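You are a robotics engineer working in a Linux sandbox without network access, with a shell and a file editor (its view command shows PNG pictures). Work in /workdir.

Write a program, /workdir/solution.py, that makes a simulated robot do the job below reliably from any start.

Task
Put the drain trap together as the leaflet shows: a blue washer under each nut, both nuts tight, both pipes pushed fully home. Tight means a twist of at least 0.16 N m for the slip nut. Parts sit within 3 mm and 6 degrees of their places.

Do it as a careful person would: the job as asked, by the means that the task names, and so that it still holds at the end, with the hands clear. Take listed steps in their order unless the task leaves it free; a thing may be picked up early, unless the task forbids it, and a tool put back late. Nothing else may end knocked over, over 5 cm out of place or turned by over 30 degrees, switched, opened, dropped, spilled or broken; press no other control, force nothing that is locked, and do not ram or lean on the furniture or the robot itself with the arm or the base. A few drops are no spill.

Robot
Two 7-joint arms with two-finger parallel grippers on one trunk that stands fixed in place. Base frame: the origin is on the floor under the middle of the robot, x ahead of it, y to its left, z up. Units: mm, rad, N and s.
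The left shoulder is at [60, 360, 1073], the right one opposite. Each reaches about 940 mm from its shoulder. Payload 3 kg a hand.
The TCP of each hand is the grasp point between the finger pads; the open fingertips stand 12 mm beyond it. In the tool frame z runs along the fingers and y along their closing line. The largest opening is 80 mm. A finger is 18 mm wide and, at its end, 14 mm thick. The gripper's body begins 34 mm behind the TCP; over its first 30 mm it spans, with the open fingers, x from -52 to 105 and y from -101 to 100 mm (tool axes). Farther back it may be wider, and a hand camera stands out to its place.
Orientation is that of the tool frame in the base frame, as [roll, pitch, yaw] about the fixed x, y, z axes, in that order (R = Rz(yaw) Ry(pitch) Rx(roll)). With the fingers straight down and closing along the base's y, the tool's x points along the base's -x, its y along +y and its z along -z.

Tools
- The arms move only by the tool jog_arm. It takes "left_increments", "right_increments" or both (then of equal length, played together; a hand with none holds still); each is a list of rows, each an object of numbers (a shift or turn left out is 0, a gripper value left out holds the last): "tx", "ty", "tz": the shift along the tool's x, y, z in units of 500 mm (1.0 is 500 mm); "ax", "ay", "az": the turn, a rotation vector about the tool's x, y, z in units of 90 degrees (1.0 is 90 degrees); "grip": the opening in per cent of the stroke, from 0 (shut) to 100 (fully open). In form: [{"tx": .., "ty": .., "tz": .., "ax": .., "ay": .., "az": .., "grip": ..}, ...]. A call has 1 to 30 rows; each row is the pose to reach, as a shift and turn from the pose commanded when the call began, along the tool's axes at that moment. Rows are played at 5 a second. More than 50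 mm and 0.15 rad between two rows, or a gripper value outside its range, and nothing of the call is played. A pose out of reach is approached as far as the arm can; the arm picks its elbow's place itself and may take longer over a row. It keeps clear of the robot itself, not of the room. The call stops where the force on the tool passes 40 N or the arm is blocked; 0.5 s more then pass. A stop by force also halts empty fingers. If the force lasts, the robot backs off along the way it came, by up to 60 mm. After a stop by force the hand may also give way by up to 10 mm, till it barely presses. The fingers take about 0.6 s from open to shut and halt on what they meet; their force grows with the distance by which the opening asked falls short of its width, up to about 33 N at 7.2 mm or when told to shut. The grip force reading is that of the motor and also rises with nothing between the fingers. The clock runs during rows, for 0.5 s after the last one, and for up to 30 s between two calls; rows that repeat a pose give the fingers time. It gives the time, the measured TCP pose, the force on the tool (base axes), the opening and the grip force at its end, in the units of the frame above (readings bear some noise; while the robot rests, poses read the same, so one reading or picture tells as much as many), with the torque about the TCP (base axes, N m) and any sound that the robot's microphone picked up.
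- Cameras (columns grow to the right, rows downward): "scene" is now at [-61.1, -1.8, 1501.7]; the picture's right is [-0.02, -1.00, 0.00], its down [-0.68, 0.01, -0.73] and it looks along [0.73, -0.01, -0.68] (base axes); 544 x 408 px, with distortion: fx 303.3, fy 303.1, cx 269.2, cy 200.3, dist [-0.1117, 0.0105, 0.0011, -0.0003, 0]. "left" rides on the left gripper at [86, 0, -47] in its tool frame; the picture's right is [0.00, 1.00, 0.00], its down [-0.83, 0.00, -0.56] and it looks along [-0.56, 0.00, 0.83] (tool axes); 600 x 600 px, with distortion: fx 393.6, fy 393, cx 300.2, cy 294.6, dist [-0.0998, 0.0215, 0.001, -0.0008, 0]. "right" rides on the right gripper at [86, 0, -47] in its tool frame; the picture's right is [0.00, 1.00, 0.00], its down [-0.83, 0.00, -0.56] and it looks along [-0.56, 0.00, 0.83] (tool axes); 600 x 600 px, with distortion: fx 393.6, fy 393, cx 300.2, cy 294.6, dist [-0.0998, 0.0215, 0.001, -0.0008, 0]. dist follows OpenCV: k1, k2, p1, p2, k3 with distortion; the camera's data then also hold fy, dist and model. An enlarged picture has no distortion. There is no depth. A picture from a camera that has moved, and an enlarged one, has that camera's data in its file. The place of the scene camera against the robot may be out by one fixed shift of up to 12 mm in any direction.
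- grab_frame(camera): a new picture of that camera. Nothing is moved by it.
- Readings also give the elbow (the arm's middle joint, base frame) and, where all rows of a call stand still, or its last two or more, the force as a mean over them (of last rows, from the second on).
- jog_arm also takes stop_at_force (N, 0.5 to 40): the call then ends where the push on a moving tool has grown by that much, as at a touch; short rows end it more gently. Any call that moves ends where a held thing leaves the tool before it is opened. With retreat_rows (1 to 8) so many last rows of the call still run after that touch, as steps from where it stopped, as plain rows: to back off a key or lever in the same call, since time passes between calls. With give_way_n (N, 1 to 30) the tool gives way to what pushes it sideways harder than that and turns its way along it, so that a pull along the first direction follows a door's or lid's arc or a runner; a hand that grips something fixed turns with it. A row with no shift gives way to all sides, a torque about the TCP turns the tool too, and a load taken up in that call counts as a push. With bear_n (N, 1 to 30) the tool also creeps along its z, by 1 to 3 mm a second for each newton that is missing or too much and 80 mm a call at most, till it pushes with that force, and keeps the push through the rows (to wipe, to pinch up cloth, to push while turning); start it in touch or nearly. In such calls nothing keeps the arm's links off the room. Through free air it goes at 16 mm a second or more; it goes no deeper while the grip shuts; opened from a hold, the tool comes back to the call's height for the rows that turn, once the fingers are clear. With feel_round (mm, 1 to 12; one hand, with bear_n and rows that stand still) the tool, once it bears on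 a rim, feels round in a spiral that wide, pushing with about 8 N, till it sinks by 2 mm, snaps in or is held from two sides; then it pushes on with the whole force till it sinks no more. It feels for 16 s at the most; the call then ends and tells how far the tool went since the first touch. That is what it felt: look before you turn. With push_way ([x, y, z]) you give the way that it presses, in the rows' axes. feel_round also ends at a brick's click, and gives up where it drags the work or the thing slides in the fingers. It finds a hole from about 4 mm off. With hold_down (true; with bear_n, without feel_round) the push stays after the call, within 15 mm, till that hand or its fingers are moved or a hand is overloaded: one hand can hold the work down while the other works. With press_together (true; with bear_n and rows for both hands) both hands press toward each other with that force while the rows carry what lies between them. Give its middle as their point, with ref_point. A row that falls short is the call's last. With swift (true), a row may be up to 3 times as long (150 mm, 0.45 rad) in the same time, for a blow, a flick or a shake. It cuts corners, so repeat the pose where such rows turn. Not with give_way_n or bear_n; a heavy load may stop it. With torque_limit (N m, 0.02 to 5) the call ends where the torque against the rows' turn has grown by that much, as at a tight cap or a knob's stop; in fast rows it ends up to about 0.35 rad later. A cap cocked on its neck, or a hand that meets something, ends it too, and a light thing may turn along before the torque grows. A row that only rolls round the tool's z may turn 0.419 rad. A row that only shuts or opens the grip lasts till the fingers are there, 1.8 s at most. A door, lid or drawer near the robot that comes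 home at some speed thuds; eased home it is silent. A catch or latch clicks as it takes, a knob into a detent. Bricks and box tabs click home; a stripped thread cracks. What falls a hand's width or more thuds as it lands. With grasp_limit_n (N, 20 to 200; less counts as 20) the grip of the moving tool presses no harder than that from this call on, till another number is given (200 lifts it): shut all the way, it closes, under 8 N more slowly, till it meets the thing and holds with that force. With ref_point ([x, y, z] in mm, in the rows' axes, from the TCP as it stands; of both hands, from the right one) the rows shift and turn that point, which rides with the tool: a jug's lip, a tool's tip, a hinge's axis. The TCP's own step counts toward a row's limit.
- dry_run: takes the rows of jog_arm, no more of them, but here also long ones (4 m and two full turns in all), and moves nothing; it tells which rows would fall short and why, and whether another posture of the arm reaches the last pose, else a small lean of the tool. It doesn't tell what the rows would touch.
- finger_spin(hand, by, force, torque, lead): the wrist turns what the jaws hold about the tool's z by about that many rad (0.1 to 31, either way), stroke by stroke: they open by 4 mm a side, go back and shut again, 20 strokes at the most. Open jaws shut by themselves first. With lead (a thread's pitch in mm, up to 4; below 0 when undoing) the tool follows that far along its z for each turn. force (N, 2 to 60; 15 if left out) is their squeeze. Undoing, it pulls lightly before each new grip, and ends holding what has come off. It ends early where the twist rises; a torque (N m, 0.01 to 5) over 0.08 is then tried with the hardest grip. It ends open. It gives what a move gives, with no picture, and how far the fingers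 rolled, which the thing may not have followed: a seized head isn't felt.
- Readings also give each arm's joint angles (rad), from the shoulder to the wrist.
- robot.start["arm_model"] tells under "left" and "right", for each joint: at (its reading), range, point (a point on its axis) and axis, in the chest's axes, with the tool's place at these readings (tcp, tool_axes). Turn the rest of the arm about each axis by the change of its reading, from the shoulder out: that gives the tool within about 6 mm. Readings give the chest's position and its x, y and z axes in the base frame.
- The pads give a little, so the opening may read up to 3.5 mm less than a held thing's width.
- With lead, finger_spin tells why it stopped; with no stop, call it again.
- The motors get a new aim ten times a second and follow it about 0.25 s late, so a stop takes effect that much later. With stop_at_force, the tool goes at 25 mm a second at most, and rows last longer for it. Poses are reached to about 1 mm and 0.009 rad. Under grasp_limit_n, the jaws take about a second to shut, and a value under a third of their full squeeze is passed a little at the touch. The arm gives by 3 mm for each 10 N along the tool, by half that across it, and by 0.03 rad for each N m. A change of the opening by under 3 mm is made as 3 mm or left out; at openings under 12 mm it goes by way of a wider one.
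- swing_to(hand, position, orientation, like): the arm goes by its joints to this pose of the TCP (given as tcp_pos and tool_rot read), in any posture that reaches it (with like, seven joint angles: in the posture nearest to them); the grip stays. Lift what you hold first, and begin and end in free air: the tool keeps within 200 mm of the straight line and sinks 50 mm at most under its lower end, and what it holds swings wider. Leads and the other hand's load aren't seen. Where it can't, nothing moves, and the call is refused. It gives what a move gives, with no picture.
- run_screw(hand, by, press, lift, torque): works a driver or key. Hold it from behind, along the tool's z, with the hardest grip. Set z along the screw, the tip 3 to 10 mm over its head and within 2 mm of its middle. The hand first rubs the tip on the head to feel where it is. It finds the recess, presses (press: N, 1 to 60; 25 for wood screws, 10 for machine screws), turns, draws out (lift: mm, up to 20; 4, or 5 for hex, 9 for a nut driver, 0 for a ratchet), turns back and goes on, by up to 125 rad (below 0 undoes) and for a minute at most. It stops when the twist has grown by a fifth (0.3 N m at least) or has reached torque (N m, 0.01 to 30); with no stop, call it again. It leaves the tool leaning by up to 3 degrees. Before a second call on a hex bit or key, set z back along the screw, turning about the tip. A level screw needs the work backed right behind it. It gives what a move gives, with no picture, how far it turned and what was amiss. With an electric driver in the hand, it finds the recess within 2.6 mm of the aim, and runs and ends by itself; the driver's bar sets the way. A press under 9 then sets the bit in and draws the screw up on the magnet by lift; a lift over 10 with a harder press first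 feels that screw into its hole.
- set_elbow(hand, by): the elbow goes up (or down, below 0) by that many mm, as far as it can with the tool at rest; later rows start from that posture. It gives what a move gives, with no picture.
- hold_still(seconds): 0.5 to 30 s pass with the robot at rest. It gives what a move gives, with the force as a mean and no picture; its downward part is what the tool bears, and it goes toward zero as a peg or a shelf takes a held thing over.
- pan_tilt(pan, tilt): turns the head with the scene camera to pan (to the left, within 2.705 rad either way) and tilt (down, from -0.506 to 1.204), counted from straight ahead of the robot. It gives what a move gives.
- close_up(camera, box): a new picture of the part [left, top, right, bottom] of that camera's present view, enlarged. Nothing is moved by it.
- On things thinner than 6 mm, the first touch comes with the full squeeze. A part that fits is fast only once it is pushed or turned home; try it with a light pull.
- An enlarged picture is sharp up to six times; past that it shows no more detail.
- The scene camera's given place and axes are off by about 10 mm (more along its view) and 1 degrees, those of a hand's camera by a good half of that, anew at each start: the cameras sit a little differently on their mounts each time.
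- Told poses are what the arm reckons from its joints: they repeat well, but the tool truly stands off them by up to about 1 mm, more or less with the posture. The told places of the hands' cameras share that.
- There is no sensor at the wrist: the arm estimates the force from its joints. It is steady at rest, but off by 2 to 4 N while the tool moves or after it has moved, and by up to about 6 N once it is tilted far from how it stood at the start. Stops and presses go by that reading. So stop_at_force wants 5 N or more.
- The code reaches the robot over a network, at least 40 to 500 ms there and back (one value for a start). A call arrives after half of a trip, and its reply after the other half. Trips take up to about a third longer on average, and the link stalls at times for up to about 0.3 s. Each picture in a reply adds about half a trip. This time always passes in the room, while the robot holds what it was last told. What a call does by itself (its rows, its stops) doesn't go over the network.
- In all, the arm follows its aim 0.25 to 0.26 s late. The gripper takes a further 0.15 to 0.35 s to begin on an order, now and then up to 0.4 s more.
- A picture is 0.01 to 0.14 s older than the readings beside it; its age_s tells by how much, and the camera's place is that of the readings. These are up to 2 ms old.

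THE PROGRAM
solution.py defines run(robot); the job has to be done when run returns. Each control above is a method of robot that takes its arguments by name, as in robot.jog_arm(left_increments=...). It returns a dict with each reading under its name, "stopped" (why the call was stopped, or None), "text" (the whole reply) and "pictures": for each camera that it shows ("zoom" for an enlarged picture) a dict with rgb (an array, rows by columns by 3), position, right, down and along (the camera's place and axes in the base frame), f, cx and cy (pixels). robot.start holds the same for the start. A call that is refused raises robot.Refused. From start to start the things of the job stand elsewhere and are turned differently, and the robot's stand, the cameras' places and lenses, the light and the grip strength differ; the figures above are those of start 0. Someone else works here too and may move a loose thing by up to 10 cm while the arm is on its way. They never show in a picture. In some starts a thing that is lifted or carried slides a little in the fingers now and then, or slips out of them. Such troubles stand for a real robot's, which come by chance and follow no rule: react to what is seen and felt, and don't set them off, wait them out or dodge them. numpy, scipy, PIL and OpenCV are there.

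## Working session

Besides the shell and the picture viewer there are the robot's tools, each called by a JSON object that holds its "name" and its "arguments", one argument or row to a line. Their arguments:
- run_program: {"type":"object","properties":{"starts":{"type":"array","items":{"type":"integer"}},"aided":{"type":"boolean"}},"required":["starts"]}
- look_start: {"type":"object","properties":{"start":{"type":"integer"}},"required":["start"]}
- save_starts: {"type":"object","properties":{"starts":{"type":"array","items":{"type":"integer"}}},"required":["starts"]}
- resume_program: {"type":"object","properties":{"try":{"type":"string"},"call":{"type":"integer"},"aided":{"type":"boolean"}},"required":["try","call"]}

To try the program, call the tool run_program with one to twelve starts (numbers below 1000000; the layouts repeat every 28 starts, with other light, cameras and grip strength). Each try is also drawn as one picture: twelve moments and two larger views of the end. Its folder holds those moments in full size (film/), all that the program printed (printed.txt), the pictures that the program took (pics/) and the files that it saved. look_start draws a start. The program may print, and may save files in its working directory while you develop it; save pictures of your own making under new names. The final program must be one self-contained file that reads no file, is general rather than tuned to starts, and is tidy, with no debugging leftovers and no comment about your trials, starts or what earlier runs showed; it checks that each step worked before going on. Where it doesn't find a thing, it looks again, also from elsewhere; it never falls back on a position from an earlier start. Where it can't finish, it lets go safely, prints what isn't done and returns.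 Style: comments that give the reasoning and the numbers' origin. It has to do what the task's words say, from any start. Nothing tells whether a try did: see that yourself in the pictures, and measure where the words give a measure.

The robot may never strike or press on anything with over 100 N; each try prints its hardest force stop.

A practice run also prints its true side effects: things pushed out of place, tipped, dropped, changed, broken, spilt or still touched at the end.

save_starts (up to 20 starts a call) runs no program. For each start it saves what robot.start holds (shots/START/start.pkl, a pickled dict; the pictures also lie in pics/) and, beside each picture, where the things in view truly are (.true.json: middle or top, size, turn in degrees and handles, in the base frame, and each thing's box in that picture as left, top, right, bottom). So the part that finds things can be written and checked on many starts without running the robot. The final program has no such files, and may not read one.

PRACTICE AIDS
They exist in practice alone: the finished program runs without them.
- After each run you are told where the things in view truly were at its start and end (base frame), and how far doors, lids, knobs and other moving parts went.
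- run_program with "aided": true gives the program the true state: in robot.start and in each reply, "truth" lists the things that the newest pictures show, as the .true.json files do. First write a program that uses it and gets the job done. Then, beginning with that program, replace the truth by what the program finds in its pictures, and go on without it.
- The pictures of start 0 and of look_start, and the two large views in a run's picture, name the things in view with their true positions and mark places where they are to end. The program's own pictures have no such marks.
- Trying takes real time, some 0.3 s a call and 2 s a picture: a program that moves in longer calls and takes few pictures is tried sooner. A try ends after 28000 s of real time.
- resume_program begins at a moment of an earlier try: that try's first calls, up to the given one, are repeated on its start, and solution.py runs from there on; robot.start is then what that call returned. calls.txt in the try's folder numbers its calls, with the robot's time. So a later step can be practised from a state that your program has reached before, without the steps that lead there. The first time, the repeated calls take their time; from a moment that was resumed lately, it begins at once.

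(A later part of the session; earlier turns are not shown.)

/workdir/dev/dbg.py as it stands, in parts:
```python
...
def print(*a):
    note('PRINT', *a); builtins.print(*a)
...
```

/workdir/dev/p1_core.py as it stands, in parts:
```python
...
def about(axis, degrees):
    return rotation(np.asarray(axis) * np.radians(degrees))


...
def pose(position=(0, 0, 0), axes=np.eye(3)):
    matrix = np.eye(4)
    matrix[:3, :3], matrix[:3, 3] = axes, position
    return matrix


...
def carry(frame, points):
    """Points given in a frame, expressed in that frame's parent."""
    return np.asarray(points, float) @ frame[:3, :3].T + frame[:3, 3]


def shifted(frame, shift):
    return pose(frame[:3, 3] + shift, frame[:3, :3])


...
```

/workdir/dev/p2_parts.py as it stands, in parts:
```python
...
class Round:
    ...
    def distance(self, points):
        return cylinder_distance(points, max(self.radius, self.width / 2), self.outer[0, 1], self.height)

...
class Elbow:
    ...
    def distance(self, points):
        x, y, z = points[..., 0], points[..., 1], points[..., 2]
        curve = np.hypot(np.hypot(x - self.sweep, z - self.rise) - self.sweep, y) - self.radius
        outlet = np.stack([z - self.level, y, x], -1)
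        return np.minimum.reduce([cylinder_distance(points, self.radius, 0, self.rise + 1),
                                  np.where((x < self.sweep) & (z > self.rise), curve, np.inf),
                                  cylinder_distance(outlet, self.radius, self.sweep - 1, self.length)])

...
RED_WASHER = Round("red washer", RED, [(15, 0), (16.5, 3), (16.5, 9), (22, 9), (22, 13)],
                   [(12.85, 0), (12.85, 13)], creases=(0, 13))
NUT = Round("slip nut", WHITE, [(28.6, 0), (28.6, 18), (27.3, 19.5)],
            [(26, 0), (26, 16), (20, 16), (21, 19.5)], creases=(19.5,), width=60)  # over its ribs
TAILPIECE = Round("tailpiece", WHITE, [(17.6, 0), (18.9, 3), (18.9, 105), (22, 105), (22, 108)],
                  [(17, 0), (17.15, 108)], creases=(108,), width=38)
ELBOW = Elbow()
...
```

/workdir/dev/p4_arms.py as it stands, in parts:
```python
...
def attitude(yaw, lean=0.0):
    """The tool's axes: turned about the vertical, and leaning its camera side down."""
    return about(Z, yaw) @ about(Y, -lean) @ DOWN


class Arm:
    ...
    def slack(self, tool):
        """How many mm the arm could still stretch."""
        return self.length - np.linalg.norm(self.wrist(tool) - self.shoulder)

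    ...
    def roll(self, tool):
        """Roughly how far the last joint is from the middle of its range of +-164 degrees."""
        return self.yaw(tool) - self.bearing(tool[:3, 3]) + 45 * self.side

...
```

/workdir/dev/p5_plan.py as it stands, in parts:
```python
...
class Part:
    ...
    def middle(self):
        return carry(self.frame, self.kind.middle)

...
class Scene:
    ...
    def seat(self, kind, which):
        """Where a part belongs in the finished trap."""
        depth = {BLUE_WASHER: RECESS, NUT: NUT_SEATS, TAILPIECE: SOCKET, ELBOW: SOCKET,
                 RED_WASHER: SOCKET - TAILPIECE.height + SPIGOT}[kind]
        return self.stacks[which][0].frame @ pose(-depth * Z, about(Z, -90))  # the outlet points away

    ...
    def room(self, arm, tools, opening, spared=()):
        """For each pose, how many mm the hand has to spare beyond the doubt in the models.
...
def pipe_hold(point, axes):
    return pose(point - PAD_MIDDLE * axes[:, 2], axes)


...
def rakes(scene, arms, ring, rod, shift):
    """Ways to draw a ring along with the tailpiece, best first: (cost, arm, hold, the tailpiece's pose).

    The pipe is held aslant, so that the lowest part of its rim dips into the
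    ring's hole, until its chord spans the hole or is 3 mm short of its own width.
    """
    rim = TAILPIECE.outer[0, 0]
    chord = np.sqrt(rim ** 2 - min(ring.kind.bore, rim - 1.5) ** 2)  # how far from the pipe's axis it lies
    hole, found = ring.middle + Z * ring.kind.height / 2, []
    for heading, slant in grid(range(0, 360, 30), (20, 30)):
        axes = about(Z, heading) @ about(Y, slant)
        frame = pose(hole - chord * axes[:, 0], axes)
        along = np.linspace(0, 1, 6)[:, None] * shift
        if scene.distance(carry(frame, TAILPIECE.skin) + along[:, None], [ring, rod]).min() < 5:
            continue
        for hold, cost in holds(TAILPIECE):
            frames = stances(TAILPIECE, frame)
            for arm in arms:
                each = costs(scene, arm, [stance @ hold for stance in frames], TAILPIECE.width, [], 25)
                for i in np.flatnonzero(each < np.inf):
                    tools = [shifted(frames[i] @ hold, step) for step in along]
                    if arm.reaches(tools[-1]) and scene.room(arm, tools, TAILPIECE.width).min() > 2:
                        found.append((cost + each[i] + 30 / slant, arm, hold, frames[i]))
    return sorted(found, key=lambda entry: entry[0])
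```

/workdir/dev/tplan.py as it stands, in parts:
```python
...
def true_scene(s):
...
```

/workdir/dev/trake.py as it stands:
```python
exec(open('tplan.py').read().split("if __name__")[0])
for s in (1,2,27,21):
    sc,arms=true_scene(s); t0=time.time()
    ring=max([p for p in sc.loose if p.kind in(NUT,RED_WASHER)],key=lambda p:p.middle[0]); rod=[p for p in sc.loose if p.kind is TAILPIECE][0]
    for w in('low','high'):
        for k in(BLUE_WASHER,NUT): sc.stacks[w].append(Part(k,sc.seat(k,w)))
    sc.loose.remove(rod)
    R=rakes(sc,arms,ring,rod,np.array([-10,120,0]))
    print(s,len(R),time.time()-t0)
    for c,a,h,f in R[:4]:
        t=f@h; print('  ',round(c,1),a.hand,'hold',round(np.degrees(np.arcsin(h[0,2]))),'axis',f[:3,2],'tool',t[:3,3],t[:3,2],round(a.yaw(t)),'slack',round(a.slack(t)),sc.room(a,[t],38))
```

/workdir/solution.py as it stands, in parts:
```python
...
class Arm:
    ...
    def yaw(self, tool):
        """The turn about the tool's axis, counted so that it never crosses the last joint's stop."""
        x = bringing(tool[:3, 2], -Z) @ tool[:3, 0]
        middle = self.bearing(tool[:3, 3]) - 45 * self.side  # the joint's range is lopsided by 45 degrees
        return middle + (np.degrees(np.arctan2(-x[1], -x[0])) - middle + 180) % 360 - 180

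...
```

```bash
cd /workdir/dev; sed -i 's/R=rakes/RR=rakes/;s/len(R)/len(RR)/;s/in R\[/in RR[/' trake.py; python3 trake.py;  sed -i 's/grid(range(0, 360, 30), (20, 30))/grid(range(0, 360, 20), (10, 20, 30, 40, 50, 60))/' p5_plan.py; python3 trake.py
```

```text
1 0 4.2432167530059814
2 0 3.719797134399414
27 0 4.156698703765869
21 407 7.003306865692139
   1.1 left hold 10 axis [-0.25  0.43  0.87] tool [861.67 137.1  860.61] [ 0.41 -0.39 -0.82] 13 slack 61 [13.46]
   1.2 left hold 10 axis [-0.25  0.43  0.87] tool [861.69 137.01 860.66] [ 0.41 -0.36 -0.84] 23 slack 60 [18.46]
   1.5 left hold 10 axis [-0.25  0.43  0.87] tool [862.08 137.71 860.42] [ 0.29 -0.57 -0.77] -70 slack 47 [19.91]
   1.6 left hold 10 axis [-0.17  0.3   0.94] tool [869.14 124.16 866.25] [ 0.34 -0.26 -0.91] 12 slack 37 [14.6]
1 0 11.780081510543823
2 3 12.795146703720093
   3.3 left hold 0 axis [-0.13  0.75  0.64] tool [868.18 133.34 838.76] [ 0.13 -0.75 -0.64] 0 slack 13 [7.87]
   7.8 left hold 0 axis [-0.13  0.75  0.64] tool [868.18 133.34 838.76] [ 0.13 -0.75 -0.64] -110 slack 13 [2.13]
   8.7 left hold -10 axis [-0.15  0.85  0.5 ] tool [866.06 143.68 827.33] [ 0.22 -0.75 -0.62] -107 slack 28 [3.23]
27 0 13.53225302696228
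21 1647 25.26947784423828
   0.6 left hold 10 axis [-0.13  0.75  0.64] tool [870.11 167.51 841.99] [ 0.29 -0.77 -0.57] -16 slack 39 [16.93]
   0.6 left hold 10 axis [-0.38  0.66  0.64] tool [848.82 159.71 841.87] [ 0.52 -0.67 -0.53] -17 slack 88 [16.02]
   0.6 left hold 10 axis [-0.13  0.75  0.64] tool [870.07 167.44 842.06] [ 0.3  -0.75 -0.59] -6 slack 41 [20.92]
   0.6 left hold 10 axis [-0.38  0.66  0.64] tool [848.78 159.63 841.92] [ 0.53 -0.65 -0.55] -6 slack 89 [12.1]
```

```bash
cd /workdir/dev; cat > trake2.py <<'E'
exec(open('tplan.py').read().split("if __name__")[0])
from scipy.optimize import differential_evolution
for s in map(int,sys.argv[1:]):
  for H,nuts in((88,0),(93,0),(93,1)):
    sc,arms=true_scene(s); a=arms[0]
    ring=max([p for p in sc.loose if p.kind in(NUT,RED_WASHER)],key=lambda p:p.middle[0]); rod=[p for p in sc.loose if p.kind is TAILPIECE][0]
    sc.loose=[]
    if nuts:
      for w in('low','high'):
        for k in(NUT,): sc.stacks[w].append(Part(k,sc.seat(k,w)))
    hole=ring.middle+6.5*Z
    def tl(x):
        axes=about(Z,x[0])@about(Y,x[1]); fr=pose(hole-12*axes[:,0],axes)
        return fr,fr@pose(axes=about(Z,x[2]-x[0]))@pipe_hold(H*Z,attitude(0,x[3]))
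    def f(x):
        fr,t=tl(x)
        return -min(sc.room(a,[t,shifted(t,25*Z)],38).min(),a.slack(t)-6,150-abs(a.roll(t)),sc.distance(carry(fr,TAILPIECE.skin)).min()-3)
    for rng in((-100,100),(100,260)):
        r=differential_evolution(f,[(60,300),(8,70),rng,(-50,50)],maxiter=40,popsize=20,seed=1,polish=False); t=tl(r.x)[1]
        print(s,H,nuts,round(-r.fun,1),r.x,t[:3,3],t[:3,2],round(a.yaw(t)),round(a.slack(t)),sc.room(a,[shifted(t,d*Y) for d in range(0,140,20)],38),flush=True)
E
export OMP_NUM_THREADS=1; python3 trake2.py 1 > /tmp/a.txt & python3 trake2.py 27 2; wait; cat /tmp/a.txt
```

```text
27 88 0 6.7 [152.65  21.52 -18.61  -0.57] [857.17  35.26 860.24] [ 0.32 -0.17 -0.93] -19 13 [  6.76 -10.63 -18.02 -10.69  -8.5   -7.62 -14.17]
27 88 0 6.0 [123.16   8.2  148.07 -22.74] [875.28  26.62 862.55] [ 0.4  -0.31 -0.86] -211 12 [  5.97  -4.91  -9.53  -9.53  -7.84  -7.82 -13.7 ]
27 93 0 8.4 [161.81  21.48 -21.93  -0.67] [854.1   32.52 864.91] [ 0.34 -0.11 -0.93] -22 15 [  8.38  -9.83 -16.72  -8.17  -4.88 -12.19 -19.71]
27 93 0 6.6 [ 60.35  20.05 172.48 -35.32] [885.74  44.04 865.14] [ 0.43 -0.33 -0.84] -182 13 [ 6.59 -8.46 -9.07 -1.3  -1.3  12.44 15.86]
27 93 1 2.9 [156.07  21.38 -19.5   -2.09] [855.21  34.68 864.98] [ 0.3  -0.14 -0.94] -20 10 [  2.9  -11.48 -16.73 -11.38 -10.75  -9.43 -16.25]
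27 93 1 2.3 [ 60.19  12.26 142.13 -31.95] [879.87  33.59 866.99] [ 0.33 -0.48 -0.81] -214 8 [  2.49  -8.5   -8.5  -10.11  -7.83  -9.46 -11.74]
2 88 0 11.7 [101.77  51.79  -2.11  -0.61] [865.9  135.04 836.77] [ 0.15 -0.77 -0.62] -2 18 [11.86  5.97 12.   16.59 16.59 16.59 24.23]
2 88 0 12.7 [ 90.74  69.13 232.4  -37.11] [876.7  151.89 815.83] [ 0.38 -0.57 -0.73] -114 40 [12.69  7.39  0.42 -6.98  1.15  8.04 12.69]
2 93 0 14.0 [99.66 50.91 -3.35  2.16] [867.58 138.29 840.87] [ 0.17 -0.76 -0.62] -2 20 [14.05  9.06 16.15 20.24 21.09 21.21 29.93]
2 93 0 14.7 [ 87.41  67.64 228.56 -44.29] [881.26 154.97 819.92] [ 0.42 -0.47 -0.78] -115 41 [14.67  8.45 -4.57 -2.18  6.86 12.98 15.25]
2 93 1 12.5 [95.73 51.79 -2.2   6.19] [871.82 139.96 839.81] [ 0.19 -0.78 -0.6 ] 1 19 [12.5   6.39 13.72 17.66 17.66 17.72 26.83]
2 93 1 14.8 [ 92.55  68.81 234.66 -34.07] [874.08 156.32 818.02] [ 0.37 -0.6  -0.71] -113 43 [14.76  9.17 -1.97 -5.55  3.44 13.02 14.89]
1 88 0 5.1 [173.27  21.66 -12.9    0.8 ] [865.53  46.66 860.16] [ 0.38 -0.05 -0.92] -13 11 [  5.08 -14.35 -19.67 -17.52 -10.3   -7.56  -8.35]
1 88 0 9.8 [299.97   8.66 165.85 -40.54] [886.76  42.98 862.39] [ 0.57 -0.06 -0.82] -196 16 [  9.79  -6.72 -11.76 -18.51 -10.01  -5.    -8.5 ]
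1 93 0 5.3 [175.69  23.22 -13.21  -1.85] [861.19  46.   864.16] [ 0.36 -0.02 -0.93] -13 11 [  5.32 -11.63 -17.11 -13.34  -6.6   -3.78  -5.15]
1 93 0 10.8 [296.37  10.6  163.25 -43.45] [888.33  39.48 867.14] [ 0.6  -0.07 -0.8 ] -200 17 [ 10.75  -5.02  -9.59 -16.68  -9.16  -5.3  -10.54]
1 93 1 1.1 [181.63  16.92 -15.81  10.26] [870.89  43.69 866.3 ] [ 0.45 -0.04 -0.89] -16 15 [  1.23 -16.04 -20.2  -22.65 -12.32 -10.58  -9.91]
1 93 1 6.1 [297.05   9.27 163.79 -38.93] [887.58  41.41 867.36] [ 0.54 -0.06 -0.84] -199 12 [  6.12  -9.46  -9.62 -10.9   -8.51  -6.76  -9.34]
```

```bash
cd /workdir/dev; cat > trake2.py <<'E'
exec(open('tplan.py').read().split("if __name__")[0])
from scipy.optimize import differential_evolution
for s in map(int,sys.argv[1:]):
  for H,nuts in((60,0),(80,0),(60,1),(80,1)):
    sc,arms=true_scene(s); a=arms[1]
    ring=max([p for p in sc.loose if p.kind in(NUT,RED_WASHER)],key=lambda p:p.middle[0])
    sc.loose=[]
    for w in('low','high'): sc.stacks[w].append(Part(NUT,sc.seat(NUT,w)))
    if nuts: sc.stacks['high'].append(Part(TAILPIECE,sc.seat(TAILPIECE,'high')))
    hole=ring.middle+6.5*Z; sh=np.array([860,-60,hole[2]])-hole
    def tl(x):
        axes=about(Z,x[0])@about(Y,x[1]); fr=pose(hole-12*axes[:,0],axes)@pose(axes=about(Z,x[2]-x[0]))
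        return fr,fr@pipe_hold(np.array([H,0,97.]),about(X,x[4])@attitude(180,x[3]))
    def f(x):
        fr,t=tl(x)
        return -min(sc.room(a,[t,shifted(t,25*Z)]+[shifted(t,sh*k) for k in(.2,.4,.6,1)],38).min(),a.slack(t)-6,150-abs(a.roll(t)),sc.distance(carry(fr,ELBOW.skin)+np.linspace(0,1,6)[:,None,None]*sh).min()-1)
    r=differential_evolution(f,[(150,330),(15,50),(170,330),(15,45),(-45,45)],maxiter=40,popsize=15,seed=1,polish=False); t=tl(r.x)[1]
    print(s,H,nuts,round(-r.fun,1),r.x,t[:3,3],t[:3,2],round(a.yaw(t)),round(a.slack(t)),sc.room(a,[shifted(t,d*sh) for d in np.linspace(0,1,7)],38),flush=True)
E
export OMP_NUM_THREADS=1; python3 trake2.py 1 > /tmp/a.txt & python3 trake2.py 27 2; wait; cat /tmp/a.txt
```

```text
27 60 0 21.8 [257.05  26.29 264.3   18.48  23.  ] [863.58 -62.2  838.83] [ 0.48  0.62 -0.62] 83 48 [21.9  23.28 23.28 22.24 22.47 25.74 33.56]
27 80 0 23.1 [245.81  15.18 256.06  16.74   9.59] [852.1  -64.29 849.77] [ 0.32  0.46 -0.83] 77 40 [25.63 35.38 38.01 38.01 38.01 40.75 47.73]
27 60 1 21.8 [257.05  26.29 264.3   18.48  23.  ] [863.58 -62.2  838.83] [ 0.48  0.62 -0.62] 83 48 [21.9  23.28 23.28 22.24 22.47 25.74 33.56]
27 80 1 20.5 [308.12  49.73 222.6   42.99  25.85] [856.46 -81.9  840.02] [ 0.35  0.7  -0.63] 32 47 [24.46 25.14 25.14 25.14 25.21 29.43 37.66]
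2 60 0 12.6 [305.12  49.29 206.46  44.22   1.79] [863.88 -13.66 851.94] [ 0.3   0.77 -0.56] 7 19 [12.98 25.   28.68 28.68 28.68 32.8  46.68]
2 80 0 16.4 [215.49  22.44 277.18  35.21  14.38] [869.04 -23.32 852.46] [ 0.35  0.75 -0.56] 107 22 [16.53 18.21 21.84 32.7  33.16 39.3  41.51]
2 60 1 9.3 [210.01  28.31 281.1   35.29   4.72] [860.99  -6.02 854.7 ] [ 0.26  0.76 -0.6 ] 111 15 [10.17  8.76 23.5  34.39 34.7  35.27 43.42]
2 80 1 15.9 [202.52  20.15 277.13  42.81  17.77] [868.52 -18.04 860.45] [ 0.34  0.78 -0.52] 112 22 [16.37 16.55 19.67 30.49 33.47 36.44 39.42]
1 60 0 17.5 [233.13  32.64 273.24  15.74   8.69] [869.02 -46.09 836.37] [ 0.41  0.65 -0.64] 96 32 [18.14 17.44 21.7  17.84 18.09 24.31 34.24]
1 80 0 18.5 [258.78  15.44 266.16  33.49  29.4 ] [878.8  -49.34 848.22] [ 0.48  0.69 -0.54] 92 32 [18.49 18.61 20.44 28.26 31.97 36.04 40.47]
1 60 1 17.5 [233.13  32.64 273.24  15.74   8.69] [869.02 -46.09 836.37] [ 0.41  0.65 -0.64] 96 32 [18.14 17.44 21.7  17.84 18.09 24.31 34.24]
1 80 1 18.5 [258.78  15.44 266.16  33.49  29.4 ] [878.8  -49.34 848.22] [ 0.48  0.69 -0.54] 92 32 [18.49 18.61 20.44 28.26 31.97 36.04 40.47]
```

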